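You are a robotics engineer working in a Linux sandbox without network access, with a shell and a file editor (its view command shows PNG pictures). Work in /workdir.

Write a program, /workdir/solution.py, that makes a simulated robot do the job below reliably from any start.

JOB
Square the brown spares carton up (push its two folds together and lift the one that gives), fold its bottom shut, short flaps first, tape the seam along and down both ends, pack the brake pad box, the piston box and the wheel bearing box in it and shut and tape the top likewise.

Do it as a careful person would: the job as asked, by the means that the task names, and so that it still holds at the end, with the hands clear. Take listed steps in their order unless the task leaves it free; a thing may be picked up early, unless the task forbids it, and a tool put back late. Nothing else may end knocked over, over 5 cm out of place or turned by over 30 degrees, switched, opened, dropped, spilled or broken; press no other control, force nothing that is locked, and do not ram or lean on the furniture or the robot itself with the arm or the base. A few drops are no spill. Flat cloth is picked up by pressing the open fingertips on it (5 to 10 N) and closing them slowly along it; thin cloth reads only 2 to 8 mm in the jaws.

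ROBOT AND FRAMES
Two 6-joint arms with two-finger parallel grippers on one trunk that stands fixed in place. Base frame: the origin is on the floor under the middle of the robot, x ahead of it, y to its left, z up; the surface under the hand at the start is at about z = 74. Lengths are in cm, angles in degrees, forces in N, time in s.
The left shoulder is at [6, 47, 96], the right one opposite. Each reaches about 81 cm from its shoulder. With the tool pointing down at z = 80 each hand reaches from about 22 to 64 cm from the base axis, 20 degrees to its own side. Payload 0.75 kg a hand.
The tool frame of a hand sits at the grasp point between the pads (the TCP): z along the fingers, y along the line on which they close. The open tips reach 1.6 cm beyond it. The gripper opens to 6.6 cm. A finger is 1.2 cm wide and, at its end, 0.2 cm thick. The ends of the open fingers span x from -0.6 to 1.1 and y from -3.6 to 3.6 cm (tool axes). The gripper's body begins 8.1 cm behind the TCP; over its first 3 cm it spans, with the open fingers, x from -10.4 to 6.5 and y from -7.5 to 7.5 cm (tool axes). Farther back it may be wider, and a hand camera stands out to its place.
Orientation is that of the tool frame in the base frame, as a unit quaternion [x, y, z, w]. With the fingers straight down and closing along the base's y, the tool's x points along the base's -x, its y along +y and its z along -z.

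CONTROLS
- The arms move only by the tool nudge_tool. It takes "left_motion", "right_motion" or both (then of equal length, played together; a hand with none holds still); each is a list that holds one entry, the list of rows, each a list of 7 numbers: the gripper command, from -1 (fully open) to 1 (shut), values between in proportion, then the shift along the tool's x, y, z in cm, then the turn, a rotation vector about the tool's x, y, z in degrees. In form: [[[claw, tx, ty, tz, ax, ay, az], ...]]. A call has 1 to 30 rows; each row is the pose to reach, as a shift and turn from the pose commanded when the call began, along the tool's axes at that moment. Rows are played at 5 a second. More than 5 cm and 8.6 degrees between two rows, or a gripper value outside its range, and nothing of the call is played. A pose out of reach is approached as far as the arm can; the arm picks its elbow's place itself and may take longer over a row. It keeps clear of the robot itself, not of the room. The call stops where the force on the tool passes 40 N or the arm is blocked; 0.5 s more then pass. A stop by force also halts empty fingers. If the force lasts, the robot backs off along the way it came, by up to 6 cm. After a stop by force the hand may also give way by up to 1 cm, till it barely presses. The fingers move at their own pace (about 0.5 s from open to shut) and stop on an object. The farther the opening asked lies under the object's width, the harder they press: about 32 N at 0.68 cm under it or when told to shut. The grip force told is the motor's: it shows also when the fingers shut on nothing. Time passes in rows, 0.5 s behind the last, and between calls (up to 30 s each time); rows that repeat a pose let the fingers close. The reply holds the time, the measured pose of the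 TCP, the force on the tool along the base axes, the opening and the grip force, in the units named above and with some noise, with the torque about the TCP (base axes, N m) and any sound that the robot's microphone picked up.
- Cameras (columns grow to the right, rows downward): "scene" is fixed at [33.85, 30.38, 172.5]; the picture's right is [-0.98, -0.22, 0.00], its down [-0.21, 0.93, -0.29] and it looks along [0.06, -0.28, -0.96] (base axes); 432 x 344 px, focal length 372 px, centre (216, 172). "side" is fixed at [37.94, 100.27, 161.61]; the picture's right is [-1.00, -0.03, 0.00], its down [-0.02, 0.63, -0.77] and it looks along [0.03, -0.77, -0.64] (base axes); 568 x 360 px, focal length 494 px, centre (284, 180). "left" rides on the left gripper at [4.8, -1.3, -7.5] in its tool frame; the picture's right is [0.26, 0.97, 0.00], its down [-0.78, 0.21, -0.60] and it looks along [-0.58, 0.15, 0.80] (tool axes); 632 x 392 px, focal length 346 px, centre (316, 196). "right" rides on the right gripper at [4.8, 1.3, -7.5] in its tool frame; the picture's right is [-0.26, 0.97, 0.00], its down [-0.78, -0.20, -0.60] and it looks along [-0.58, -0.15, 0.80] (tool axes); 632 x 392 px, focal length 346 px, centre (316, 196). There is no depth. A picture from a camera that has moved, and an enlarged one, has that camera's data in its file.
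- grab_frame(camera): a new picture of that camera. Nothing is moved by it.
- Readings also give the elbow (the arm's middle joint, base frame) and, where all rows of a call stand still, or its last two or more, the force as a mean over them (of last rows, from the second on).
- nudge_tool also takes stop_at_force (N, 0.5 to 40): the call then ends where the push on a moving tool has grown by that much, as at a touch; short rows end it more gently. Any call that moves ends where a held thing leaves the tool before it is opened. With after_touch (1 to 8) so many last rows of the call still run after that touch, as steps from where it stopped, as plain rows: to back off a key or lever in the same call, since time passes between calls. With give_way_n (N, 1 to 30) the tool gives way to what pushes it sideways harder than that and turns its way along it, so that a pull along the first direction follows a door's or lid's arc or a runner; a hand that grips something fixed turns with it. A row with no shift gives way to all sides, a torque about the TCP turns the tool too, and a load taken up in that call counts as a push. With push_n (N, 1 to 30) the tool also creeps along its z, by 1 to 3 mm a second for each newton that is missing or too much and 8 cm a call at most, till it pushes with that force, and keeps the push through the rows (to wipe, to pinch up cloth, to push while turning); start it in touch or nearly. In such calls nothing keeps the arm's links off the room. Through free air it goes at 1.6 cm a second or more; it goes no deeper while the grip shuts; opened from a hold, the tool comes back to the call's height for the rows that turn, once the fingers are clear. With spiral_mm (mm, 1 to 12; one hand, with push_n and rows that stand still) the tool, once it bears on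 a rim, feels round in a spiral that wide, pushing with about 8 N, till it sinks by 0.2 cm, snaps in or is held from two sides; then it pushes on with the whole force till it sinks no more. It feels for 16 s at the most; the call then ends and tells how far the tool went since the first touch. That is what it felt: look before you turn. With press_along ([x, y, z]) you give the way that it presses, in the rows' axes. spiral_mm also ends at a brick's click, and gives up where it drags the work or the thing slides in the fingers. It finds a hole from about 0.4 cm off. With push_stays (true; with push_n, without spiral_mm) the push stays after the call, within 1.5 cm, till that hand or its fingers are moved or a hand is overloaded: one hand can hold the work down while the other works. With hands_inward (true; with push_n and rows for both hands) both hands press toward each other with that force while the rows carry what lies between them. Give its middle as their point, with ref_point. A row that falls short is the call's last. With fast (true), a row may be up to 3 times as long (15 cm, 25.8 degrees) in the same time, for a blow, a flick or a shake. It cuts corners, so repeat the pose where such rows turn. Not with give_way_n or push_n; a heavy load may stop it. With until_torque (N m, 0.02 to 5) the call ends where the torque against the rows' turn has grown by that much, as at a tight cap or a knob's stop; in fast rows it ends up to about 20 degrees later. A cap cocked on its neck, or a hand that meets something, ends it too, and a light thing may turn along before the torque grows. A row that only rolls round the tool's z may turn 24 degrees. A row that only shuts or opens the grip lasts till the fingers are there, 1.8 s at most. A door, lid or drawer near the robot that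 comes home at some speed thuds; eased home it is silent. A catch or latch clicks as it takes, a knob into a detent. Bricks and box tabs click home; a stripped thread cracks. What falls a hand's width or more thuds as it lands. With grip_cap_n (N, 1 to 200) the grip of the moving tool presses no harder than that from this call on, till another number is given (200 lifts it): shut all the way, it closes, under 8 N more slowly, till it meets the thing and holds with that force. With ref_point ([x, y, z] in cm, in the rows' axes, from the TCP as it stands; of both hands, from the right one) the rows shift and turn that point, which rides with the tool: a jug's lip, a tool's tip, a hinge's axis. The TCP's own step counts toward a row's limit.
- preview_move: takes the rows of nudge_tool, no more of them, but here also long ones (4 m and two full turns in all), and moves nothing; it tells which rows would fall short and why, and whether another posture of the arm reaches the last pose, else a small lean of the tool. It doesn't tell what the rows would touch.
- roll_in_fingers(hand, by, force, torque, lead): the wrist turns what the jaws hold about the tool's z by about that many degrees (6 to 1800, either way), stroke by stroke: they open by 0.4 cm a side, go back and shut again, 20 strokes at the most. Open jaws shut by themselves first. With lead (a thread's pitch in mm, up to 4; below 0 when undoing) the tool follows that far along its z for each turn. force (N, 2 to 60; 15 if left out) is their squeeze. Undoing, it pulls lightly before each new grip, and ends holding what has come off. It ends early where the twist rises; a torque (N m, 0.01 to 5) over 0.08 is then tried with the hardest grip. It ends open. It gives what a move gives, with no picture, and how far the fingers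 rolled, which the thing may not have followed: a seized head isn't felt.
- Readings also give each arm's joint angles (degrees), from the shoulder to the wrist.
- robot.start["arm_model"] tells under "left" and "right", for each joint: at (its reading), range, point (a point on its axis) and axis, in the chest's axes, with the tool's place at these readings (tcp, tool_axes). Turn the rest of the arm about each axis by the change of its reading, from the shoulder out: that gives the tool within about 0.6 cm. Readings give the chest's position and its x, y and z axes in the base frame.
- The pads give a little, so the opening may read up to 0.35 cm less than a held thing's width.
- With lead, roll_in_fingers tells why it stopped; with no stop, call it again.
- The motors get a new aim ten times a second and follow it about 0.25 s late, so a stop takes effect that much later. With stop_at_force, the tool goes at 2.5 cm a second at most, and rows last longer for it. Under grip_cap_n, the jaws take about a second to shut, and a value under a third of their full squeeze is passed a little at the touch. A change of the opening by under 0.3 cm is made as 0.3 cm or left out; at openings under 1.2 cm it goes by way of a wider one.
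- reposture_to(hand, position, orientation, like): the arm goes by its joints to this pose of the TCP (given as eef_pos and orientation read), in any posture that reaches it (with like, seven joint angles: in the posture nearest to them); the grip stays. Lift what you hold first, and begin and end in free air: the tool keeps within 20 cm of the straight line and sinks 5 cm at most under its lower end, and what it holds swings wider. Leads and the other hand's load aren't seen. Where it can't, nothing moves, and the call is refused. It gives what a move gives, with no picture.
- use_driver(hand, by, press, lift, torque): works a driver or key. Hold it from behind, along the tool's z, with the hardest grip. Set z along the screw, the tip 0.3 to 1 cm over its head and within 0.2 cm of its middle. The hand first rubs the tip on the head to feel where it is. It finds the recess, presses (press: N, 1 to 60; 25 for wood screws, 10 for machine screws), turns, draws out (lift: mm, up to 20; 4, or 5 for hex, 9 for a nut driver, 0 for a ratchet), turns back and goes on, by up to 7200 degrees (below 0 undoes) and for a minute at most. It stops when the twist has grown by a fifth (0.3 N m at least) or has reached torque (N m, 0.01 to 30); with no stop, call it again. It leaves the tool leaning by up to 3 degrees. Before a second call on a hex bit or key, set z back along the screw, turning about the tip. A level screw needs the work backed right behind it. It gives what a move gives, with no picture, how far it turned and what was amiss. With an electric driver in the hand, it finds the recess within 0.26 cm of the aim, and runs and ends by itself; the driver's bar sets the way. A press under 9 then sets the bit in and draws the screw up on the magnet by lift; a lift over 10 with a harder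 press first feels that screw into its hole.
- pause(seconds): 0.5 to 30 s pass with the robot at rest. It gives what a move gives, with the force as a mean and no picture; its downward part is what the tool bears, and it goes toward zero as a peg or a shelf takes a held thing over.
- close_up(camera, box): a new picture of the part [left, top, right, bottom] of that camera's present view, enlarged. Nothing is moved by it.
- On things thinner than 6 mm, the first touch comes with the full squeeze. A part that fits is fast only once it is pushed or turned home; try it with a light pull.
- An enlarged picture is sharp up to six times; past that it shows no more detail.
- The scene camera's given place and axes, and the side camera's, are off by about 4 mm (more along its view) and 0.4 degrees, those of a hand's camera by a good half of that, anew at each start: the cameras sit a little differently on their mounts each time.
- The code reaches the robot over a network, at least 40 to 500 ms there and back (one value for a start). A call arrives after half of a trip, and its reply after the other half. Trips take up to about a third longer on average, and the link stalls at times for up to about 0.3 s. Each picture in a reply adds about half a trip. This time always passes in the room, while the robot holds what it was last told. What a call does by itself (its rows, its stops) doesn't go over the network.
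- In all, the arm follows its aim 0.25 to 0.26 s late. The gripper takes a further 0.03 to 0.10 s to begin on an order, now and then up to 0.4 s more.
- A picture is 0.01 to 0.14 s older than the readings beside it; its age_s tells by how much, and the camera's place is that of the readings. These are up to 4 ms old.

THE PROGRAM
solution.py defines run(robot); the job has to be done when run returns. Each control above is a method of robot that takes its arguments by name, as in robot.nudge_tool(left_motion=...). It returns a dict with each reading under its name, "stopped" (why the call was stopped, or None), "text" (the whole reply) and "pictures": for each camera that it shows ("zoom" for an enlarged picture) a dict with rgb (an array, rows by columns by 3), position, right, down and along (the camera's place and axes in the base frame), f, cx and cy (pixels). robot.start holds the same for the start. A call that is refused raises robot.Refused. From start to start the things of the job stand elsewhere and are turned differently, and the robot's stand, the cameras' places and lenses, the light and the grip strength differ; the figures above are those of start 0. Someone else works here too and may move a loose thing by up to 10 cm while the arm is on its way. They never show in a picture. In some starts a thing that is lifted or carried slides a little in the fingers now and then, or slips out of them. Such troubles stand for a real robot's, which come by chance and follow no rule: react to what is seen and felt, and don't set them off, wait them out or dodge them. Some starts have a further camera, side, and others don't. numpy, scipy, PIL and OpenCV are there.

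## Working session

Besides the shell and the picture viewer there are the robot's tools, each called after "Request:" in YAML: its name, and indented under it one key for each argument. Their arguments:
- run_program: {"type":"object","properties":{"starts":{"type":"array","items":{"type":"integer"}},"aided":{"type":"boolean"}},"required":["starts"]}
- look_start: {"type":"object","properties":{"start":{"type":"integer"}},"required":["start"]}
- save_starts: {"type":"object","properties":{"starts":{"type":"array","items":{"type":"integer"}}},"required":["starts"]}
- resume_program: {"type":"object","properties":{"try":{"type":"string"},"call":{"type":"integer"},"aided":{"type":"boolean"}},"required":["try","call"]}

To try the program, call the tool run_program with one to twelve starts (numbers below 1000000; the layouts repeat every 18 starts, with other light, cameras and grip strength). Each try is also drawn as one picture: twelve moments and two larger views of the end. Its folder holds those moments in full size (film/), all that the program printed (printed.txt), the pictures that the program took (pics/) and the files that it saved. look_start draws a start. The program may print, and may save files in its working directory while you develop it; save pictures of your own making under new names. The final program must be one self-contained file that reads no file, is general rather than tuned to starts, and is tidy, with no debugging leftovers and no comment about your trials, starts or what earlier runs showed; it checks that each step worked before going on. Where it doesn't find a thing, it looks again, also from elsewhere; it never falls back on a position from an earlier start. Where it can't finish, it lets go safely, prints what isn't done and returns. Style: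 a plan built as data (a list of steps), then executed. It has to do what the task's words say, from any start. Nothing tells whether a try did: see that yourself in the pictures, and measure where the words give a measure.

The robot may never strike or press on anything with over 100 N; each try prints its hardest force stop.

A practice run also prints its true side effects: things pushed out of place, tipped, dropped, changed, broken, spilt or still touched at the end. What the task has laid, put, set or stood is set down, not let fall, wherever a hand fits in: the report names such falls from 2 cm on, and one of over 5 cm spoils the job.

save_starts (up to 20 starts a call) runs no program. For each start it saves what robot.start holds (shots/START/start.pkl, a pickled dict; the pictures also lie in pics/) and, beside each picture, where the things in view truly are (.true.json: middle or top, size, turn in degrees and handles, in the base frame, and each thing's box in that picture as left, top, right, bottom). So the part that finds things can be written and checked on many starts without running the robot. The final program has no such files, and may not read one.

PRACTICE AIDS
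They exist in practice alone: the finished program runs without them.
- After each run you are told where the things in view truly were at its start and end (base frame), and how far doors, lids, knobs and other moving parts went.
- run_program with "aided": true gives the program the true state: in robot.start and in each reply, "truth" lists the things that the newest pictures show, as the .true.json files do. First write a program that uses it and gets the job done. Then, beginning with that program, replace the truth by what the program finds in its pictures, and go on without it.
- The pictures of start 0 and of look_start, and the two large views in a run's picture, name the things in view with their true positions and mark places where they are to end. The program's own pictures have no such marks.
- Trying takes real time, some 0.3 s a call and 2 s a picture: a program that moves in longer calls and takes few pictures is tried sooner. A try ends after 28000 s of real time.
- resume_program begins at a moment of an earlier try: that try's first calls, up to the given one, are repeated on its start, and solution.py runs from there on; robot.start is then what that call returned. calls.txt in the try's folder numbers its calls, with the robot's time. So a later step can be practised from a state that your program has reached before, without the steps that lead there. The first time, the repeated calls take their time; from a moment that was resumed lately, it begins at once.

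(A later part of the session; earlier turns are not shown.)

```bash
cd /workdir; cat src/j_job.py
```

```text
# --------------------------------------------------------------------------- the job
# Where the carton is worked on, chosen for the reach of both arms, and the room that it needs there.
TAPE_PLACE, PACK_PLACE = spot_at(39.7, -15.8, -100, LEVEL), spot_at(40.5, 0.5, -90, LEVEL)
WORK_PLACE = Block(vec(41, -12, LEVEL), np.eye(3), vec(14, 23.5, 9))
# Where the hand goes in the carton with each box: its place, direction and lean, and how it takes the box.
Slot = namedtuple('Slot', 'along across direction lean first_lean ahead depth on')
SLOTS = {BRAKE: Slot(-5, 3.1, 126, 32, 26, 2.2, -0.15, None), PISTON: Slot(5.5, 2.7, 47, 27, 27, 0.8, 0, None),
         BEARING: Slot(-5, 3.1, 126, 32, 32, 1.7, 0.3, BRAKE)}
FLOOR, LOWEST = 0.75, 5.4                   # heights of the carton's inner floor, and of the TCP as deep as the hand fits in


def gap_between(points, blocks):
    """The least level distance of the points from the blocks."""
    return min((np.linalg.norm(np.maximum(np.abs((points - middle) @ axes) - half, 0), axis=1).min()
                for middle, axes, half in blocks), default=np.inf)


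def footprint(spot, size):
    return spot.holds([np.mgrid[-0.5:0.5:5j, -0.5:0.5:3j, 0:1:2j].reshape(3, -1).T * size])[0]


class Job(Watcher):
    """The steps of the job. Each looks first, does what is still to do, and checks the result."""

    def __init__(self, robot):
        super().__init__(robot)
        self.fold_push = 15                 # N; more after a try in which the fold did not give

    def both(self, stages, **options):
        self.move({hand: [stage[hand] for stage in stages] for hand in HANDS}, **options)

    def ready_both(self, stages):
        self.get_ready({hand: [stage[hand] for stage in stages] for hand in HANDS}, CARTON)
        self.confirm(self.carton, *HANDS)

    @property
    def body(self):
        """The middle of the standing carton's walls."""
        return self.carton.spot.raised(MIDDLES[self.carton.form.stance])

    @property
    def flat_place(self):
        """Where the carton is opened: far enough from the gun to leave the right hand room."""
        return spot_at(40.5, max(-9.5, self.gun.spot.middle[1] + 39.5), -90, LEVEL)

    # ------------------------------------------------------------------ moving the carton
    def bring(self, goal):
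        for play in (1.3, 1.6, 2, 2.5):
            self.see(self.carton)
            if self.carton.spot.near(goal, play, 3 * play):
                return
            if self.carton.form.stance == LYING:
                self.drag(goal)
            elif self.carton.form.stance == BOTTOM_UP:
                self.carry(goal, self.carton.form, (MIDDLES[BOTTOM_UP],) * 2, lift=1.5)
            else:
                self.carry(goal, self.carton.form, (6.5, 6.5), lean=65)
        raise Trouble('the carton could not be brought to its place')

    def drag(self, goal):
        """Slides the lying carton over the table, pressed flat: with both hands, or with the right where the left does not reach."""
        start, high, paths = self.carton.spot, 15 * sin(self.carton.form.wall), {}
        for hand, point in (('right', (5, 0)), ('left', (-16, -6))):
            at, pull = partial(on_flat, point), 2.5 * unit(goal.at(*point) - start.at(*point))
            ways = [at(start, 11 + high / 2), at(start, 1), at(start), at(start, 0, -4 * Z), at(start, 0, -8 * Z),
                    *[at(start.toward(goal, share), 0, pull - 8 * Z) for share in np.linspace(0.05, 1, 6)], at(goal), at(goal, 5 + high)]
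            if hand == 'right' or self.can(hand, ways, CARTON):
                paths[hand] = ways
        self.get_ready(paths, CARTON)
        self.confirm(self.carton, *paths)
        self.move({hand: ways[1:4] for hand, ways in paths.items()}, speed=1.1, hold=2)
        felt = {hand: (self.arms[hand].point(TIP) - ways[3].p) * Z for hand, ways in paths.items()}
        for part in (slice(4, -2), slice(-2, None)):
            self.move({hand: [way._replace(p=way.p + felt[hand]) for way in ways[part]] for hand, ways in paths.items()},
                      speed=1.1, spin=3, hold=1)
        self.put(self.carton, goal)

    def carry(self, goal, form, heights, rolls=(0, 0), lift=0, lean=86):
        """Takes the carton between both hands to the goal, rolling it about its length on the way."""
        start = self.carton.spot

        def at(share, up, gap=0, push=6):
            height, roll = (a + share * (b - a) for a, b in (heights, rolls))
            return between_hands(start.toward(goal, share), height + up, roll, gap, push, lean)

        take = [at(0, 0, 3.5, 0), at(0, 0, 1, 0), at(0, 0, 0, 0), at(0, 0)]
        bring = [at(share, lift) for share in np.linspace(0, 1, 7)]
        leave = [at(1, 0.1), at(1, 0.1, 0, 0), at(1, 0.1, 3.5, 0)]
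        self.ready_both(take + bring + leave)
        self.both(take[1:], speed=0.7, hold=3)
        self.both(bring, speed=1.5, spin=5)
        self.put(self.carton, goal, form)
        self.both(leave[:1], speed=0.8, hold=1)
        self.both(leave[1:], speed=0.8)

    def square(self):
        """Opens the flat carton by its two folds, and creases it past square so that it stays open."""
        self.see(self.carton)
        if self.carton.form.wall >= SQUARE:
            return
        self.clear_work_place()
        self.bring(self.flat_place)
        hinge = self.lift_fold()
        self.both([past_square(hinge, 0)], spin=3)
        self.mark('pin')
        self.both([past_square(hinge, angle) for angle in (5, 10, 20, 30, 37, 43)], speed=0.5, hold=3, stop_at_force=20)
        self.mark('past')
        self.both([past_square(hinge, angle, 1) for angle in (35, 25, 15, 5, 0)], speed=1.5)
        self.move({'left': [Way(hinge.at(-25.3, 0, 1.5), at=LEAD)]}, speed=1.5)
        self.move({'right': [Way(hinge.at(up=18), at=LEAD)]}, speed=1)
        self.put(self.carton, Spot(hinge.at(-9.2), hinge.along), Form(LYING, 80))
        self.locate(self.carton)
        if self.carton.form.wall < SQUARE:
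            raise Trouble('the carton has not stayed square')

    def lift_fold(self):
        """Pushes the folds together and lifts the right one till the short walls stand. Returns the foot of the right wall."""
        spot, wall = self.carton.spot, self.carton.form.wall
        front, wall = Spot(spot.at(-7.5 * cos(wall)), spot.along), max(FLAT, wall - 6)

        def pushing(angle, share=1):
            return at_folds(front, angle, share * np.interp(angle, [8, 16, 30, 40, 88], [self.fold_push, 11, 8, 6, 1]))

        come = [at_folds(front, wall, 0, gap, lift) for gap, lift in ((2, 4), (1.3, 0.5), (0.6, 0.1), (0.4, 0))]
        middle = max(30, wall + 15)
        begin, rise = ([pushing(angle) for angle in np.linspace(*ends, 7)[1:]] for ends in ((wall + 6, middle), (middle, 88)))
        self.ready_both(come + begin + rise)
        self.both(come[1:2], speed=1.2)
        self.both(come[2:], speed=0.4)
        self.both([pushing(wall, share) for share in np.linspace(0.1, 1, 10)], hold=1)
        self.mark('push')
        self.both([pushing(wall + 3), pushing(wall + 6)], speed=0.2)
        self.mark('give')
        self.both(begin, speed=0.6)
        self.mark('mid')
        left, right = (self.arms[hand].point(LEAD) for hand in HANDS)
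        if not -2.5 < np.linalg.norm(right - left) - np.linalg.norm(begin[-1]['right'].p - begin[-1]['left'].p) < 1:
            self.fold_push += 3
            self.both([pushing(wall + 6, 0.4), pushing(wall, 0.1), *come[1::-1]], speed=0.6)
            raise Trouble('the fold has not given')
        self.both(rise, speed=0.8)
        self.mark('risen')
        return Spot(vec(*self.arms['left'].point(LEAD)[:2], LEVEL) + 21.3 * front.along, front.along)

    def stand_up(self):
        self.see(self.carton)
        if self.carton.form.stance == LYING:
            self.carry(PACK_PLACE, Form(BOTTOM_UP), (7.7, MIDDLES[BOTTOM_UP]), (0, 90), lift=5.5)
            self.locate(self.carton)

    def turn_over(self):
        self.see(self.carton)
        if self.carton.form.stance == BOTTOM_UP:
            self.carry(PACK_PLACE, Form(UPRIGHT), (8.9, 8.9), (-90, 90), lift=4.5)
            self.locate(self.carton)

    # ------------------------------------------------------------------ folding
    def fold(self):
        """Folds the short flaps in, and the long ones over them."""
        self.see(self.carton)
        for flaps, crease in (('shorts', self.crease_shorts), ('front', partial(self.crease, -1)), ('back', partial(self.crease, 1))):
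            if not getattr(self.carton.form, flaps):
                self.bring(PACK_PLACE)
                crease()
                if not self.rule_out(self.locate(self.carton), **{flaps: 0}):
                    self.reshape(**{flaps: 0})
                    raise Trouble('the flaps have not stayed folded')

    def reshape(self, **angles):
        self.put(self.carton, self.carton.spot, self.carton.form._replace(**angles))

    def crease_shorts(self):
        """Folds both short flaps in at once under spread fingertips, which keep the carton square."""
        at = partial(on_short_flaps, self.body, 0)
        come = [at(0, 5.5, lift, push, wall=self.carton.form.wall) for lift, push in ((4.5, 0), (1.5, 0), (0, 0), (-0.1, 1.5))]
        crease = [at(angle, reach, 0, 18 / reach) for angle, reach in
                  ((6, 5.5), (20, 5.5), (35, 5.5), (50, 5.2), (65, 4.7), (80, 4.3), (95, 4), (105, 4))]
        leave = [at(90, 4), at(65, 4, 1), at(45, 3, 2), at(90, -4, 4.5)]
        self.ready_both(come + crease + leave)
        self.both(come[1:2], speed=0.8)
        self.both(come[2:] + crease[:2], speed=0.3)
        self.mark('shorts20')
        self.both(crease[2:], speed=0.6, hold=5)
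        self.mark('shorts')
        self.both(leave, speed=1.2)
        self.reshape(wall=90, shorts=PRESSED)

    def crease(self, flap):
        """Holds the short flaps down and creases one long flap over them."""
        at, shorts = partial(on_short_flaps, self.body, flap), self.carton.form.shorts
        come = [at(90, -4, 4), at(shorts, 3.3, 1.5), at(shorts + 5, 3.3), at(92, 2.8, 0, 4)]
        down = partial(at, 100, 2.5, 0, 6)
        crease = [down(roll) for roll in range(0, 81, 10)] + [down(80, gap) for gap in (6.2, 5.7, 5.2, 4.8, 4.4)]
        leave = [down(80, 5.5), down(80), down(40), down(), at(90, 2.5, 1.5), at(90, -4, 3.5)]
        self.ready_both(come + crease + leave)
        self.both(come[1:], speed=0.7)
        self.mark('astride')
        self.both(crease, speed=0.8, spin=5, hold=3)
        self.both(leave, speed=1.2)
        self.reshape(shorts=85, **{'front' if flap < 0 else 'back': CREASED})

    def shut_flaps(self):
        """Presses both long flaps flat at once; the left hand stays to hold them."""
        body = self.body

        def at(angle, lift=0, push=0):
            (left, down), (right, force) = (on_long_flap(body, flap, along, 5.5, angle, lift, push) for flap, along in ((-1, 0), (1, 3)))
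            return {'left': holding(body)._replace(p=left, force=down), 'right': Way(right, leaning(-body.along, 45), SHUT, force, PAD)}

        come = [at(25, 4), at(28, 0.8)]
        press = [at(angle, 0, push) for angle, push in ((31, 0.5), (40, 1.3), (52, 2.3), (65, 3.3), (78, 4), (90, 5))]
        hold = [holding(body, across=2, lift=0.5, push=3), holding(body, across=2, push=8), holding(body)]
        leave = [at(90, lift)['right'] for lift in (0, 3, 8)]
        self.ready_both(come + press + [{'left': left, 'right': right} for left, right in zip(hold, leave)])
        self.both(come[1:], speed=1.2)
        self.both(press, speed=0.6)
        self.mark('pressed')
        self.move({'left': hold}, speed=0.6, hold=1)
        self.move({'right': leave}, speed=1.5)
        self.reshape(front=90, back=90)
        if not self.shows_shut(self.locate(self.carton, self.end_views())):
            raise Trouble('the flaps are not held shut')

    def shows_shut(self, views):
        return self.carton.form.front == 90 and all(self.rule_out(views, back=angle) for angle in (CREASED, PRESSED))

    def end_views(self):
        """Low pictures of the carton's ends by the hands that are free."""
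        body = self.body
        return [view for hand, side in SIDES.items() for view in self.views_from(
            hand, (self.viewpoint(hand, body.at(-side * far, -aside, up), body.at(-side * 7, 0, 4), spin)
                   for far, aside, up in ((32, 6, 22), (28, 8, 26), (24, 8, 28)) for spin in (0, 40, -40)))]

    # ------------------------------------------------------------------ taping
    def tape(self):
        """Lays one strip up one end, along the seam and down the other end."""
        if self.carton.form.back == 90 and self.tape_shows():
            return
        self.see(self.gun)
        self.bring(TAPE_PLACE)
        self.shut_flaps()
        self.take_gun()
        self.start_strip()
        self.end_strip()
        self.return_gun()
        self.move({'left': [holding(self.body, -2, 0.5, 0, 0), holding(self.body, -2, 0, 9, 0)]}, speed=1.5)
        if not self.tape_shows():
            raise Trouble('the tape does not hold the seam and both ends')

    def roller(self, *place, **options):
        return with_roller(self.arms['right'].hold, self.body, *place, **options)

    def take_gun(self):
        """Lifts the gun by its handle, so that it swings down in the fingers and hangs from them."""
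        arm, at = self.arms['right'], partial(on_gun, self.gun.spot, GRIP)
        come = [at(0, 4, 7)._replace(claw=OPEN), at(0, 4, 0.2)]
        rise = [at(tilt, 4 + tilt / 2, 0.2) for tilt in (10, 20, 30, 40, 50, 58)] + [at(58, 34, 6)]
        self.get_ready({'right': come + rise}, GUN)
        self.confirm(self.gun, 'right')
        self.grasp('right', self.gun, self.gun.spot, come[1], 2.1, 200)
        arm.load = GUN_MASS / 2, np.zeros(3)
        self.move({'right': rise}, speed=1.8)
        arm.hold = arm.hold.moved(0, 0, 95 - arm.hold.pivot).moved(-0.2, 1, 0)
        lean = 34
        for _ in range(4):
            self.see_gun()
            lack = PIVOT - arm.hold.pivot
            if lack < 3:
                return
            lean += min(lack, 18)
            self.move({'right': [at(58, lean, lean / 2 - 11)]}, spin=2, hold=2)
            arm.hold = arm.hold.moved(0, 0, min(lack, 18))
        raise Trouble('the tape gun does not hang as it should')

    def see_gun(self):
        arm = self.arms['right']
        self.see_hold('right')
        arm.load = GUN_MASS, arm.hold.points(GUN_MIDDLE)

    def return_gun(self):
        """Stands the gun on its nose and lays it down; it creeps back as it sinks, to where it lay."""
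        arm, spot = self.arms['right'], self.gun.spot
        lean = min(arm.hold.pivot - 64, 46)

        def at(share, lift=0.2):
            grip, tilt = -arm.hold.origin @ arm.hold.axes, share * (arm.hold.pivot - lean)
            return on_gun(spot._replace(middle=spot.at(1.5)), grip, tilt, np.interp(tilt, [0, 64], [4, lean]), lift)

        self.get_ready({'right': [at(1, 7), at(1, 1)]}, 'table')
        with suppress(Trouble):
            self.see_gun()
        self.move({'right': [at(1, 1)]}, speed=1.5, spin=4)
        arm.load = GUN_MASS / 2, np.zeros(3)
        self.move({'right': [at(share) for share in np.linspace(0.88, 0, 8)]}, speed=1.5)
        self.release('right', spot, at(0, 8))

    def start_strip(self):
        """Sticks the tape to the left end and rolls it up and along the seam."""
        roller, hold = self.roller, partial(holding, self.body)
        self.move({'right': [roller(26, 0, 20, across=7), roller(15, 3, 35, across=9), roller(0, 3, 45, across=11),
                             roller(-14, 3, 45, across=9), roller(-15.5, 2, 38)]})
        self.see_gun()
        self.move({'right': [roller(-14.2, -1, 28), roller(-13.2, -5.4, 15)]}, speed=1.5)
        self.settle('right')
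        self.mark('wall')
        self.heard = ''
        self.move({'right': [roller(-11.85, up, 15, (push, 0)) for up, push in ((-5.4, 0), (-5.1, 4), (-4.8, 7.5))]}, speed=0.4, hold=4)
        self.mark('stick')
        self.move({'right': [roller(-11.85, -4, 17, (6.5, 1.5)), roller(-11.85, -1.6, 22, (5.5, 1.5))]}, speed=0.4)
        self.mark('up')
        self.move({'right': [roller(-11.85, -0.3, 24, (3.5, 1.5)), roller(-11.6, 0.8, 24, (2.5, 0.5)), roller(-10.6, 1, 24, (2, -1)),
                             roller(-9, 1, 24, (1.5, -2.5))]}, speed=0.3)
        self.mark('edge')
        self.check_tape()
        self.move({'left': [Way(None), hold(0, 0.5, 0.8, 0), hold(0, -6.2, 0.8, 0), hold(0, -6.2, 0, 11)]}, speed=1)
        self.move({'right': [roller(along, 1, slant, (3.5, -7)) for along, slant in ((-8, 24), (0, 27), (8, 34))]}, speed=0.6)
        self.mark('top')
        self.check_tape()

    def check_tape(self):
        if 'rip' not in self.heard.split('snap')[-1]:
            raise Trouble('the tape does not come off the roll')

    def end_strip(self):
        """Rolls the tape over the right edge and down that end, and cuts it there."""
        roller, hold = self.roller, partial(holding, self.body)
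        self.move({'left': [hold(0, -6.2, 0, 0), hold(0, -6.2, 1, 0), hold(-2, 0.5, 1, 0), hold(-2, 0.5)]}, speed=1)
        self.move({'right': [roller(9.5, 1, 40, (3.5, -7)), roller(11, 1, 44, (2.5, -3)), roller(13.2, 1, 48, (1, 0)),
                             roller(13.2, -0.8, 54)]}, speed=0.4, spin=2)
        self.mark('off')
        self.settle('right')
        self.move({'right': [roller(11.85, -1.3, 54), roller(11.85, -1.3, 54, (-5, -1))]}, speed=0.4, hold=2)
        self.mark('over')
        self.heard, depth, arm = '', 4, self.arms['right']
        for slant in (54, 50, 44, 38, 30):
            self.move({'right': [roller(11.85, -depth, slant, (-5, -1.5))]}, speed=0.4, spin=2)
            self.mark(f'down{slant}')
            if 'snap' in self.heard:
                break
            depth += np.clip(arm.point(arm.at)[2] - self.body.at(up=5.25 - 5.5)[2], 0, 1.5)
        self.move({'right': [roller(11.85, -depth, slant), roller(14.5, -depth + 0.5, slant), roller(19, 1, 25)]}, speed=1)

    def tape_shows(self):
        """Tells whether the carton's flaps are shut under a strip that runs along the seam and down each end."""
        views = self.locate(self.carton, self.end_views())
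        body = self.body

        def contrast(view, along, up):
            """How much stronger the colour is on the strip's track than on the card beside it; glare may wash it out."""
            points = vec([body.at(along, across, up) for across in (-3.4, 3.4, -1.7, -0.9, 0.9, 1.7)])
            strength = cv2.remap(cv2.blur(view.tints[1], (3, 3)), np.float32(view.pixels(points)), None, cv2.INTER_LINEAR)[0]
            faced = up > 5 or (view.place - body.middle) @ body.along / along > 1.5
            return strength[2:].max() / strength[:2].max() if faced and strength[:2].min() > 0.07 else 0

        track = [(along, 5.3) for along in range(-10, 11, 2)] + list(product((-10.9, 10.9), (4.3, 2.5, 0.6)))
        self.last_shares = [max(contrast(view, *point) for view in views) for point in track]
        return self.shows_shut(views) and all(any(contrast(view, *point) > 1.45 for view in views) for point in track)

    # ------------------------------------------------------------------ boxes
    def grasp(self, hand, thing, spot, way, width, squeeze):
        arm = self.arms[hand]
        self.move({hand: [way]}, speed=1.5)
        self.move({hand: [Way(None, claw=SHUT)]}, hold=5, grip_cap_n=squeeze)
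        if abs(self.width(hand) - width) > 0.6:
            raise Trouble(f'the fingers have not closed on the {thing.name}')
        p, R = arm.pose
        middle = R.T @ (spot.middle - p)
        arm.hold = Hold(thing, middle * (1, 0, 1), leaning(X, heading((-R[2, 2], -R[2, 0]))).T)
        del self.blocks[thing.name]

    def release(self, hand, spot, away, claw=OPEN):
        arm = self.arms[hand]
        thing, arm.hold, arm.load = arm.hold.thing, None, None
        self.move({hand: [Way(None, claw=claw)]}, hold=4)
        self.put(thing, spot)
        self.move({hand: [away._replace(claw=claw)]}, speed=1.5)

    def pick(self, hand, box, spot, ways):
        self.get_ready({hand: ways}, box.name)
        self.confirm(box, hand)
        self.grasp(hand, box, spot, ways[1], box.form[1], 15)
        self.move({hand: ways[2:]}, speed=1.5)

    def set_down(self, hand, spot):
        """Sets the held box on the table, level."""
        arm = self.arms[hand]

        def at(lift):
            R = spot.axes @ arm.hold.axes.T
            return Way(spot.at(up=lift) - R @ arm.hold.origin, R)

        self.get_ready({hand: [at(5), at(0)]}, 'table')
        with suppress(Trouble):
            self.see_hold(hand)
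        down = at(-0.05)
        self.move({hand: [at(1.5), down]}, speed=1, hold=1)
        self.release(hand, spot, Way(down.p - 6 * down.R[:, 2] + Z))

    def can(self, hand, ways, *skip):
        with suppress(NoRoom):
            return self.posture_for(hand, ways, skip, 3) is not None
        return False

    def into_carton(self, box, spot, height=LOWEST):
        slot = SLOTS[box.name]
        R = leaning(about_z(slot.direction) @ spot.along, slot.lean)
        return [Way(spot.at(slot.along, slot.across, up), R) for up in (19 + box.form[2], height)]

    def packing_grasps(self, box, spot, carton):
        """Hands and ways that take a box standing at the spot as its place in the carton needs."""
        slot, grasps, blocks = SLOTS[box.name], [], self.blocks
        self.blocks = {**blocks, CARTON: blocks_round(carton, Carton.shape_of(Form(UPRIGHT)))}
        for hand in HANDS:
            for end in spot.both_ways:
                ways = on_box(end, slot.first_lean, min(slot.ahead, box.form[0] / 4), box.form[2] - slot.depth)
                if self.can(hand, ways, box.name) and self.can(hand, self.into_carton(box, carton), CARTON, *BOXES):
                    grasps.append((hand, end, ways))
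        self.blocks = blocks
        return grasps

    def in_the_way(self, spot, size, more=0):
        track = [block for share in (0, 0.33, 0.67, 1)
                 for block in blocks_round(self.carton.spot.toward(self.flat_place, share), [np.vstack(self.carton.shape)])]
        left_hand = Block(self.flat_place.at(-26.5, 0.5), np.eye(3), vec(5.5, 10, 9))
        return gap_between(footprint(spot, size), [WORK_PLACE, left_hand, *track]) < 0.5 + more

    def clear_work_place(self):
        """Sets aside the boxes that stand where the carton and the hands have to go."""
        boxes = sorted((self.things[name] for name in BOXES), key=lambda box: -box.spot.middle[1])
        for box in boxes:
            if self.in_the_way(box.spot, box.form):
                self.see(box)
                self.set_aside(box, lambda spot: not self.in_the_way(spot, box.form, 1))

    def set_aside(self, box, allowed):
        """Moves a box to an allowed spot from which it can be packed. One hand may pass it to the other by way of the table."""
        def final(hand, spot):
            return allowed(spot) and self.packing_grasps(box, spot, PACK_PLACE)

        def passing(hand, spot):
            return any(self.can(OTHER[hand], on_box(end, 20, 0, box.form[2] - 2), box.name) for end in spot.both_ways)

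        for tilts in ([0], [-9, 9], [-17, 17]):
            if self.shift(box, tilts, final) or self.shift(box, tilts, passing) and self.shift(box, [0], final):
                return
        raise Trouble(f'there is no way to set the {box.name} aside')

    def shift(self, box, tilts, suits):
        """Moves a box to the nearest free spot that suits. Tells whether there was one."""
        height, grasps = max(2.3, box.form[2] - 1.2), {}
        for ahead, lean, hand, end, tilt in product((0, -box.form[0] / 4), (20, 35, 5, 48), HANDS, box.spot.both_ways, tilts):
            if self.can(hand, ways := on_box(end, lean, ahead, height, tilt), box.name):
                grasps.setdefault((hand, lean), (end, ahead, ways))
        for spot in self.free_spots(box) if grasps else []:
            for (hand, lean), (end, ahead, ways) in grasps.items():
                if self.can(hand, on_box(spot, lean, ahead, height), box.name):
                    if not suits(hand, spot):
                        break
                    self.pick(hand, box, end, ways)
                    self.set_down(hand, spot)
                    self.locate(box)
                    return True
        return False

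    def free_spots(self, box):
        """Spots of the table with room for a box, the nearest and roomiest first."""
        others = [block for name, blocks in self.blocks.items() if name not in ('table', 'platform', box.name) for block in blocks]
        places = sorted(((x, y) for x in range(24, 65, 2) for y in range(-40, 60, 2)),
                        key=lambda place: np.linalg.norm(place - box.spot.middle[:2]))
        for room in (3, 1.5):
            for x, y in places:
                for direction in (-30, 0, -60, 30, -90, 60, 90):
                    spot = spot_at(x, y, direction, LEVEL)
                    points = footprint(spot, box.form)
                    if gap_between(points, others) > room and self.table_round(points) > room:
                        yield spot

    def pack(self, name):
        box, slot = self.things[name], SLOTS[name]
        self.bring(PACK_PLACE)
        if not box.fresh and self.lies_in_carton(box):
            return
        self.see(box)
        if not self.packing_grasps(box, box.spot, self.carton.spot):
            self.set_aside(box, lambda spot: True)
        grasps = self.packing_grasps(box, box.spot, self.carton.spot)
        if not grasps:
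            raise Trouble(f'the {name} cannot be taken as the carton needs')
        hand, end, ways = grasps[0]
        arm = self.arms[hand]
        self.pick(hand, box, end, ways)
        self.get_ready({hand: self.into_carton(box, self.carton.spot)}, CARTON, 'table')
        slide, _, swing = self.see_hold(hand)
        if abs(slide) > 1 or abs(swing) > 12:
            raise Trouble(f'the {name} has slid in the fingers')
        below = -(arm.hold.points(box.shape[0]) @ arm.pose_of(arm.aim)[1].T)[:, 2].min()
        floor = FLOOR + (self.things[slot.on].form[2] if slot.on else 0)
        above, down = self.into_carton(box, self.carton.spot, max(LOWEST, floor + below))
        self.move({hand: [down]}, speed=1.2, hold=2)
        self.release(hand, self.carton.spot, above, max(OPEN, claw_for(self.width(hand) + 1)))
        del self.blocks[name]
        if not self.lies_in_carton(box):
            raise Trouble(f'the {name} does not show in the carton')

    def lies_in_carton(self, box):
        views = self.locate(self.carton)
        inside = self.carton.spot.holds([CORNERS * (10, 7, 4) + 5 * Z])
        return max((likeness(view, box.colours)[cover(view, inside) > 0] > 0.5).sum() for view in views) > 400

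    # ------------------------------------------------------------------ ending
    def withdraw(self):
        for hand in HANDS:
            self.stand_back(hand)

    def recover(self):
        """Puts down what the hands hold, and takes them away from the work."""
        for thing in self.things.values():
            thing.fresh = False
        for hand in reversed(HANDS):
            arm = self.arms[hand]
            self.move({hand: [Way(None)]}, hold=6)
            if arm.hold and self.width(hand) < 1:
                self.put(arm.hold.thing, arm.hold.thing.spot)
                arm.hold = arm.load = None
            self.back_off(hand)
            if arm.hold and arm.hold.thing is self.gun:
                self.return_gun()
            elif arm.hold:
                self.set_down(hand, arm.hold.thing.spot)

    def back_off(self, hand):
        """Takes a hand that is close to something a little way off, in the direction that frees it most."""
        arm, clearance = self.arms[hand], self.gauge(hand, ['table'])
        p, R = arm.pose_of(arm.aim)
        shifts = [3 * unit(shift) for shift in (-R[:, 2], Z, *(Z + about_z(angle) @ X * 2 for angle in range(0, 360, 45)))]
        ends = [(q, shift) for shift in shifts if (q := arm.nearest(p + shift, R, arm.aim)) is not None and arm.room(q) > 2]
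        if ends and self.gauge(hand)(arm.aim) < 2:
            self.move({hand: [Way(p + max(ends, key=lambda end: min(3, clearance(end[0])))[1])]}, speed=1)
```

```bash
cd /workdir; cat src/a_geom.py src/b_arm.py src/c_room.py
```

```text
import math
import re
from collections import namedtuple
from contextlib import suppress
from functools import cached_property, lru_cache, partial
from itertools import product

import cv2
import numpy as np
from scipy.optimize import minimize
from scipy.sparse import coo_matrix
from scipy.sparse.csgraph import connected_components, dijkstra
from scipy.spatial.transform import Rotation

# --------------------------------------------------------------------------- geometry
X, Y, Z = np.eye(3)


class Trouble(Exception):
    """A step could not be done."""


class NoRoom(Trouble):
    """A planned move is out of reach or blocked; nothing has moved."""


def vec(*values):
    return np.array(values, float)


def unit(v):
    return np.asarray(v, float) / np.linalg.norm(v)


def cross(a, b):
    return np.array([a[1] * b[2] - a[2] * b[1], a[2] * b[0] - a[0] * b[2], a[0] * b[1] - a[1] * b[0]])


def sin(degrees):
    return math.sin(math.radians(degrees))


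def cos(degrees):
    return math.cos(math.radians(degrees))


def heading(v):
    return math.degrees(math.atan2(v[1], v[0]))


def wrap(degrees, period=360):
    return (degrees + period / 2) % period - period / 2


def turn(axis, degrees):
    return cv2.Rodrigues(unit(axis) * math.radians(degrees))[0]


def turn_by(vector):
    """Rotation matrix of a rotation vector in degrees."""
    return cv2.Rodrigues(np.radians(np.asarray(vector, float)))[0]


def turn_of(R):
    """Rotation vector, in degrees, of a rotation matrix."""
    return np.degrees(Rotation.from_matrix(R).as_rotvec())


def about_y(degrees):
    c, s = cos(degrees), sin(degrees)
    return np.array([[c, 0, s], [0, 1, 0], [-s, 0, c]])


def about_z(degrees):
    c, s = cos(degrees), sin(degrees)
    return np.array([[c, -s, 0], [s, c, 0], [0, 0, 1]])


def frame(z, x=None, y=None):
    """Axes with the given z, and with x or y as near as can be to the given one."""
    z = unit(z)
    if x is None:
        x = cross(y, z)
    x = unit(x - z * (x @ z))
    return np.column_stack([x, cross(z, x), z])


def leaning(toward, degrees):
    """Tool axes: fingers down, their tips ahead by that angle, the hand camera behind them."""
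    toward = unit(toward)
    return frame(toward * sin(degrees) - Z * cos(degrees), x=-toward * cos(degrees) - Z * sin(degrees))


class Spot(namedtuple('Spot', 'middle along')):
    """A place with a level direction."""

    @property
    def across(self):
        return cross(Z, self.along)

    @property
    def axes(self):
        return np.column_stack([self.along, self.across, Z])

    @property
    def both_ways(self):
        return self, Spot(self.middle, -self.along)

    def at(self, along=0, across=0, up=0):
        return self.middle + self.axes @ (along, across, up)

    def holds(self, hulls):
        return [self.middle + hull @ self.axes.T for hull in hulls]

    def raised(self, up):
        return Spot(self.at(up=up), self.along)

    def toward(self, other, share):
        return Spot(self.middle + share * (other.middle - self.middle),
                    about_z(share * wrap(heading(other.along) - heading(self.along))) @ self.along)

    def near(self, other, distance, degrees):
        return (np.linalg.norm((self.middle - other.middle)[:2]) < distance
                and abs(wrap(heading(self.along) - heading(other.along))) < degrees)


def spot_at(x, y, direction, z):
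    return Spot(vec(x, y, z), vec(cos(direction), sin(direction), 0))

# --------------------------------------------------------------------------- arms
HANDS = ('left', 'right')
SIDES = {'left': 1, 'right': -1}
OTHER = {'left': 'right', 'right': 'left'}
SHOULDERS = {hand: vec(6, 47 * side, 96) for hand, side in SIDES.items()}
OPEN, SHUT = -1.0, 1.0
TIP = vec(0.5, 0, 1.7)                      # middle of the shut fingertips, in tool axes
LIMITS = vec((-175, 175), (-104, 70), (20, 178), (-175, 175), (-105, 126), (-175, 175))
UPPER_ARM, FOREARM, WRIST = vec(6, 0, 30), 30.0, 20.0
SAG = vec(0, 0.16, 0.145, 0.7, 0.2, 0)      # degrees that each joint gives per N m of the arm's weight
GIVE = vec(0.9, 0.38, 0.29, 0.72, 0.45, 3)  # degrees that each joint gives per N m from outside
STICK = vec(0.16, 0.22, 0.43, 0.16, 0.22, 0.08)
STICK_PER_LOAD = vec(0, 0.085, 0, 0, 0, 0)

# A waypoint: the point `at` of the tool goes to p, with the tool's axes R, pressing there with `force`.
Way = namedtuple('Way', 'p R claw force at', defaults=(None, None, None, None))


class Arm:
    """Kinematics of one arm, and the commands that bring its soft joints to a true pose."""

    def __init__(self, name):
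        self.name, self.shoulder, self.side = name, SHOULDERS[name], SIDES[name]
        self.offset = np.zeros(6)           # true joint angles less the readings
        self.shift = np.zeros(3)            # true place of the shoulder less the given one
        self.mount = np.zeros(6)            # the hand camera's error on its mount: turn and shift
        self.lean = np.zeros(6)             # the side from which each joint's friction was taken up
        self.trim = np.zeros(6)
        self.force = np.zeros(3)
        self.at = np.zeros(3)
        self.hold = None                    # what is held, and how
        self.load = None                    # the mass that the hand bears, and its middle in tool axes
        self.claw = OPEN
        self.read = self.aim = self.sent = None

    def links(self, q):
        """Joint axes, points on them, the TCP and the tool's axes."""
        s = -self.side
        waist = about_z(s * q[0])
        shoulder = self.shoulder + self.shift
        elbow = shoulder + waist @ about_y(q[1]) @ UPPER_ARM
        fore = waist @ about_y(q[1] + q[2])
        wrist = elbow + FOREARM * fore[:, 2]
        rolled = fore @ about_z(s * q[3])
        R = rolled @ about_y(q[4]) @ about_z(s * q[5])
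        axes = np.array([s * Z, waist[:, 1], waist[:, 1], s * fore[:, 2], rolled[:, 1], s * R[:, 2]])
        points = np.array([shoulder, shoulder, elbow, wrist, wrist, wrist])
        return axes, points, wrist + WRIST * R[:, 2], R

    def pose_of(self, q):
        return self.links(q)[2:]

    def postures(self, p, R):
        """The joint angles that reach a pose, whatever their limits."""
        s = -self.side
        w = p - WRIST * R[:, 2] - self.shoulder - self.shift
        a, d = np.linalg.norm(UPPER_ARM), np.linalg.norm(w)
        if not 5 < d < a + FOREARM - 0.01:
            return []
        crank = math.degrees(math.atan2(UPPER_ARM[0], UPPER_ARM[2]))
        bend = math.degrees(math.acos((d * d - a * a - FOREARM ** 2) / (2 * a * FOREARM)))
        rise = math.degrees(math.atan2(math.hypot(w[0], w[1]), w[2])
                            - math.acos((d * d + a * a - FOREARM ** 2) / (2 * a * d)))
        M = (about_z(heading(w)) @ about_y(rise + bend)).T @ R
        pitch = math.degrees(math.acos(min(1.0, max(-1.0, M[2, 2]))))
        return [vec(s * heading(w), rise - crank, bend + crank, s * heading(k * M[:, 2]), k * pitch,
                    s * heading((-k * M[2, 0], k * M[2, 1]))) for k in (1, -1)]

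    def nearest(self, p, R, q):
        options = [q + wrap(other - q) for other in self.postures(p, R)]
        return min(options, key=lambda other: np.abs(other - q).sum()) if options else None

    def room(self, q):
        """Degrees left before the nearest joint limit."""
        q = q - self.offset
        return min(np.min(q - LIMITS[:, 0]), np.min(LIMITS[:, 1] - q))

    @property
    def joints(self):
        return self.read + self.offset

    @property
    def pose(self):
        return self.pose_of(self.joints)

    def point(self, at):
        p, R = self.pose
        return p + R @ at

    def command_for(self, q, lean, force, at):
        """The pose to command so that the arm comes to rest at the true joint angles q."""
        axes, points, p, R = self.links(q)

        def torques(place, push):
            return np.einsum('ij,ij->i', axes, np.cross(place - points, push)) / 100

        elbow, wrist = points[2], points[3]
        weight = np.zeros(6)
        for joints, mass, middle in ((2, 0.8, 0.3 * self.shoulder + 0.7 * elbow), (3, 0.73, 0.4 * elbow + 0.6 * wrist),
                                     (5, 0.12, wrist + 4 * R[:, 2]), (6, 0.6, wrist + R @ vec(-1, 0, 9.5))):
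            weight[:joints] += torques(middle, -9.81 * mass * Z)[:joints]
        outside = torques(p + R @ at, -force)
        if self.load:
            outside += torques(p + R @ self.load[1], -9.81 * self.load[0] * Z)
        stick = STICK + STICK_PER_LOAD * np.abs(weight + outside)
        p, R = self.pose_of(q - self.offset - SAG * weight - GIVE * outside + lean * stick + self.trim)
        return p - self.shift, R


class Rig:
    """Both arms: turns waypoints into calls and keeps the books on what was commanded."""

    def __init__(self, robot):
        self.robot, self.heard = robot, ''
        self.arms = {hand: Arm(hand) for hand in HANDS}
        self.take(robot.start)
        for arm in self.arms.values():
            self.resync(arm)

    def take(self, reply):
        self.reply = reply
        self.heard += str(reply.get('heard') or '')
        for hand, arm in self.arms.items():
            angles = reply[hand + '_joint angles']
            rough = vec(*angles[:2], *angles[3:])
            p, R = self.read_pose(hand)
            exact = arm.nearest(p + arm.shift, R, rough)
            arm.read = exact if exact is not None and np.abs(exact - rough).max() < 0.6 else rough
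        return reply

    def read_pose(self, hand):
        return vec(*self.reply[hand + '_eef_pos']), Rotation.from_quat(self.reply[hand + '_orientation']).as_matrix()

    def resync(self, arm):
        arm.sent, arm.aim = self.read_pose(arm.name), arm.joints
        arm.trim, arm.lean, arm.force = np.zeros(6), np.zeros(6), np.zeros(3)

    def width(self, hand):
        return self.reply[hand + '_gripper_width']

    def rows_through(self, paths, speed, spin, begin=None):
        """For each hand the rows (joints, claw, force, at) through its waypoints; the hands keep in step."""
        rows = {hand: [] for hand in paths}
        now = {hand: (arm.aim if begin is None else begin, arm.claw, arm.force, arm.at)
               for hand, arm in self.arms.items() if hand in paths}
        for leg in range(max(map(len, paths.values()))):
            legs, count = {}, 1
            for hand, ways in paths.items():
                way = ways[leg] if leg < len(ways) else Way(None, force=now[hand][2], at=now[hand][3])
                at = np.zeros(3) if way.at is None else way.at
                p, R = self.arms[hand].pose_of(now[hand][0])
                start = p + R @ at
                shift = np.zeros(3) if way.p is None else way.p - start
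                twist = np.zeros(3) if way.R is None else turn_of(way.R @ R.T)
                travel = np.linalg.norm(shift) + np.linalg.norm(at) * math.radians(np.linalg.norm(twist))
                count = max(count, math.ceil(travel / speed), math.ceil(np.linalg.norm(twist) / spin))
                legs[hand] = way, at, start, R, shift, twist
            for hand, (way, at, start, R, shift, twist) in legs.items():
                arm, (q, claw, force, _) = self.arms[hand], now[hand]
                claw = claw if way.claw is None else way.claw
                goal = np.zeros(3) if way.force is None else way.force
                for k in np.arange(1, count + 1) / count:
                    axes = turn_by(k * twist) @ R
                    q = arm.nearest(start + k * shift - axes @ at, axes, q)
                    if q is None or arm.room(q) < 1.5:
                        raise NoRoom(f'the {hand} arm cannot reach {np.round(start + k * shift)}')
                    rows[hand].append((q, claw, force + k * (goal - force), at))
                now[hand] = rows[hand][-1]
        return rows

    def move(self, paths, speed=3.0, spin=6.0, hold=0, **options):
        """Moves the hands through their waypoints, in cm and degrees a row."""
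        rows = self.rows_through(paths, speed, spin)
        self.play({hand: steps + steps[-1:] * hold for hand, steps in rows.items()}, **options)

    def glide(self, hand, goals, step=4.0):
        """Turns the joints evenly from goal to goal, which is safe where the wrist passes through straight."""
        arm, rows = self.arms[hand], []
        q = arm.aim
        for goal in np.atleast_2d(goals):
            count = max(1, math.ceil(np.abs(goal - q).max() / step))
            rows += [(q + k / count * (goal - q), arm.claw, np.zeros(3), np.zeros(3)) for k in range(1, count + 1)]
            q = goal
        self.play({hand: rows})

    def play(self, rows, **options):
        poses = {}
        for hand, steps in rows.items():
            arm, poses[hand] = self.arms[hand], []
            for q, claw, force, at in steps:
                arm.lean = np.clip(arm.lean + (q - arm.aim) / 0.08, -1, 1)
                arm.aim, arm.claw, arm.force, arm.at = q, claw, force, at
                poses[hand].append((*arm.command_for(q, arm.lean, force, at), claw))
        self.send(poses, **options)

    def send(self, poses, **options):
        """Sends commanded poses, split where a step would be too long for one row."""
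        steps, last = [], {hand: self.arms[hand].sent for hand in poses}
        for row in zip(*poses.values()):
            goal = dict(zip(poses, row))
            twist = {hand: turn_of(goal[hand][1] @ last[hand][1].T) for hand in goal}
            count = math.ceil(max(max(np.linalg.norm(goal[hand][0] - last[hand][0]) / 4.8,
                                      np.linalg.norm(twist[hand]) / 8.3, 0.1) for hand in goal))
            for k in np.arange(1, count + 1) / count:
                steps.append({hand: (last[hand][0] + k * (p - last[hand][0]), turn_by(k * twist[hand]) @ last[hand][1], claw)
                              for hand, (p, _, claw) in goal.items()})
            last = goal
        for first in range(0, len(steps), 30):
            batch, motion = steps[first:first + 30], {}
            for hand in poses:
                p0, R0 = self.arms[hand].sent
                motion[hand + '_motion'] = [[[float(v) for v in (claw, *R0.T @ (p - p0), *turn_of(R0.T @ R))]
                                             for p, R, claw in (step[hand] for step in batch)]]
                self.arms[hand].sent = batch[-1][hand][:2]
            reply = self.take(self.robot.nudge_tool(**motion, **options))
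            if 'thing left' in str(reply['stopped']) and not any(self.arms[hand].hold for hand in poses):
                return self.go_on(steps[first + int(re.search(r'row (\d+)', reply['text'])[1]) - 1:], options)
            if reply['stopped'] or 'out of reach' in reply['text']:
                for hand in HANDS if reply['stopped'] else poses:
                    self.resync(self.arms[hand])
                raise Trouble(f"a move ended early: {reply['stopped'] or 'out of reach'}")

    def go_on(self, steps, options):
        """Takes up a move that was stopped because something that both fingers merely touched has left them."""
        poses = {hand: [step.get(hand, (*arm.sent, arm.claw)) for step in steps] for hand, arm in self.arms.items()}
        for hand, arm in self.arms.items():
            arm.sent = self.read_pose(hand)
        self.send(poses, **options)

    def settle(self, *hands, within=0.15, tries=3):
        """Trims the commands of hands in free air until they stand where they were sent."""
        for _ in range(tries):
            rows = {}
            for hand in hands:
                arm = self.arms[hand]
                p, R = arm.pose_of(arm.aim)
                if np.linalg.norm(p + R @ arm.at - arm.point(arm.at)) > within:
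                    miss = arm.aim - arm.joints
                    onward = miss * arm.lean > 0
                    arm.trim = arm.trim + np.where(onward, 0.8, 0.5) * miss
                    arm.lean = np.where(np.abs(miss) > 0.1, np.sign(miss), arm.lean)
                    rows[hand] = [(arm.aim, arm.claw, arm.force, arm.at)]
            if not rows:
                return
            self.play(rows)

    def swing(self, hand, q):
        """Takes an arm by its joints to the true joint angles q."""
        arm = self.arms[hand]
        arm.trim, arm.force, arm.at = np.zeros(6), np.zeros(3), np.zeros(3)
        arm.lean = np.clip((q - arm.aim) / 0.08, -1, 1)
        p, R = arm.command_for(q, arm.lean, arm.force, arm.at)
        like = [float(v) for v in (*q[:2], 0, *q[2:])]
        reply = self.take(self.robot.reposture_to(hand=hand, position=p.tolist(), like=like,
                                                  orientation=Rotation.from_matrix(R).as_quat().tolist()))
        arm.sent, arm.aim = (p, R), q
        if reply['stopped'] or np.abs(arm.joints - q).max() > 8:
            self.resync(arm)
            raise Trouble(f'the {hand} arm did not reach its posture')


# --------------------------------------------------------------------------- keeping clear
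Block = namedtuple('Block', 'middle axes half')
CORNERS = vec(*[(x, y, z) for x in (-1, 1) for y in (-1, 1) for z in (-1, 1)])
HAND_BALLS = vec(*[(0, y, -8.4, 2.3) for y in (-5.6, -2.8, 0, 2.8, 5.6)], (5, -1.5, -8, 1.8), (5, 1.5, -8, 1.8),
                 (-8.8, 0, -11.2, 3.2), (-5.5, 0, -11.5, 3), (0, 0, -12, 3.5), (0, 0, -16, 3.5), (0, 0, -20, 3.7))
FINGER_BALLS = vec((0.5, 0.1, 1.2, 0.55), (0.3, 0.4, -0.3, 1.0), (0.1, 0.9, -2.2, 1.6), (0, 1.3, -4.8, 2.4))
JOINT_COST = vec(1, 1, 0.8, 0.4, 0.5, 0.3)


def hulls_of(blocks, more=0):
    return [middle + CORNERS * (half + more) @ axes.T for middle, axes, half in blocks]


def claw_for(gap):
    return 1 - gap / 3.3


def balls_of(arm, q, claw):
    """Middles and radii of balls that cover the hand, what it holds and the forearm."""
    _, points, p, R = arm.links(q)
    finger = FINGER_BALLS + (0, 1.65 * (1 - claw), 0, 0)
    balls = np.vstack([finger, finger * (1, -1, 1, 1), HAND_BALLS, *([arm.hold.balls] if arm.hold else [])])
    fore = points[2] + np.linspace(0, 0.85, 6)[:, None] * (points[3] - points[2])
    return np.vstack([p + balls[:, :3] @ R.T, fore]), np.r_[balls[:, 3], [3.6] * 6]


def between(these, those):
    """The gap between two sets of balls."""
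    return (np.linalg.norm(these[0][:, None] - those[0], axis=2) - these[1][:, None] - those[1]).min()


class Mover(Rig):
    """Moves the arms round the things in the room."""

    def __init__(self, robot):
        super().__init__(robot)
        self.blocks = {'table': [Block(vec(50, 0, 44), np.eye(3), vec(80, 150, 30))],
                       'platform': [Block(vec(-3, 0, 63), np.eye(3), vec(22, 90, 20.5))]}
        self.dice = np.random.default_rng(0)

    def gauge(self, hand, skip=(), claw=None):
        """A function that tells how far an arm, at given joint angles, is from everything else."""
        arm, other = self.arms[hand], self.arms[OTHER[hand]]
        middle, axes, half = map(np.array, zip(*[block for name, blocks in self.blocks.items() if name not in skip
                                                 for block in blocks]))
        others = balls_of(other, other.aim, other.claw)

        def clearance(q):
            points, radii = balls_of(arm, q, arm.claw if claw is None else claw)
            out = np.abs((points - middle[:, None]) @ axes) - half[:, None]
            gap = (np.linalg.norm(np.maximum(out, 0), axis=2) + np.minimum(out.max(2), 0) - radii).min()
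            return gap if other.name in skip else min(gap, between((points, radii), others) - 1)
        return clearance

    def route(self, hand, goal, margin=2.0):
        """Joint angles to pass on a free way to the goal."""
        arm, clearance = self.arms[hand], self.gauge(hand)
        ends = [(q, clearance(q)) for q in (arm.aim, goal)]

        def free(q):
            need = min(margin, *(gap - 0.15 + 0.08 * np.abs((q - end) * JOINT_COST).max() for end, gap in ends))
            return clearance(q) > need

        def free_between(a, b):
            count = math.ceil(np.abs((b - a) * JOINT_COST).max() / 1.2) + 1
            return all(free(a + k / count * (b - a)) for k in self.dice.permutation(count))

        nodes = [arm.aim, goal]
        for q in (arm.aim, goal):
            p, R = arm.pose_of(q)
            for back, up in ((0, 5), (0, 12), (0, 22), (5, 0), (5, 10)):
                near = arm.nearest(p - back * R[:, 2] + up * Z, R, q)
                if near is not None and arm.room(near) > 3 and free(near):
                    nodes.append(near)
        blocked, known = set(), set()
        for spread in (15, 25, 35, 50):
            for share in self.dice.random(60):
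                q = arm.aim + share * (goal - arm.aim) + spread * self.dice.normal(size=6) - vec(0, 15, 0, 0, 0, 0)
                if arm.room(q) > 5 and arm.links(q)[1][3, 0] > 14 and free(q):
                    nodes.append(q)
            cost = 8 + np.linalg.norm((np.array(nodes)[:, None] - nodes) * JOINT_COST, axis=2)
            while True:
                for a, b in blocked:
                    cost[a, b] = cost[b, a] = 0
                before, path = dijkstra(cost, indices=0, return_predecessors=True)[1], [1]
                while path[-1] > 0:
                    path.append(before[path[-1]])
                if path[-1] < 0:
                    break
                for a, b in zip(path, path[1:]):
                    if (a, b) not in known:
                        (known if free_between(nodes[a], nodes[b]) else blocked).add((a, b))
                    if (a, b) in blocked:
                        break
                else:
                    return [nodes[k] for k in path[-2::-1]]
        raise NoRoom(f'no free way for the {hand} arm')

    def travel(self, hand, goal, claw=None):
        """Takes an arm through free air to the given joint angles."""
        arm = self.arms[hand]
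        arm.claw = arm.claw if claw is None else claw
        for _ in range(3):
            self.glide(hand, self.route(hand, goal), 3.0 if arm.hold else 5.0)
            if np.abs(arm.joints - goal).max() < 8:
                return
            self.resync(arm)
        raise Trouble(f'the {hand} arm did not reach its posture')

    def posture_for(self, hand, ways, skip=(), room=0):
        """The joint angles at the first waypoint from which the arm gets best through all of them."""
        arm, first, options = self.arms[hand], ways[0], []
        clearance = self.gauge(hand, (*skip, *HANDS), first.claw)
        for q in arm.postures(first.p - (0 if first.at is None else first.R @ first.at), first.R):
            try:
                path = np.array([q] + [row[0] for row in self.rows_through({hand: ways}, 2, 6, q)[hand]])
            except NoRoom:
                continue
            left, jump = min(map(arm.room, path)), np.abs(np.diff(path, axis=0)).max()
            if left > room and jump < 25 and min(map(clearance, path)) > -0.5:
                options.append((np.abs((q - arm.aim) * JOINT_COST).sum() + 30 * (max(0, 12 - left) + max(0, jump - 12)), q))
        if not options:
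            raise NoRoom(f'the {hand} arm has no room at {np.round(first.p)}')
        return min(options, key=lambda option: option[0])[1]

    def get_ready(self, paths, *skip):
        """Takes each hand to its first waypoint, in a posture that suits the rest."""
        goals = {hand: self.posture_for(hand, ways, skip) for hand, ways in paths.items()}
        self.make_way(*next(iter(goals.items())))
        for hand, ways in paths.items():
            self.travel(hand, goals[hand], ways[0].claw)
        self.settle(*paths)

    def make_way(self, hand, goal):
        """Draws the other hand back if it is idle and near the given joint angles of this one."""
        arm, other = self.arms[hand], self.arms[OTHER[hand]]
        if not other.force.any() and between(balls_of(arm, goal, OPEN), balls_of(other, other.aim, other.claw)) < 8:
            self.stand_back(other.name)

    def stand_back(self, hand):
        self.travel(hand, self.posture_for(hand, [Way(vec(32, 30 * SIDES[hand], 104), leaning(X, 15))]))
```

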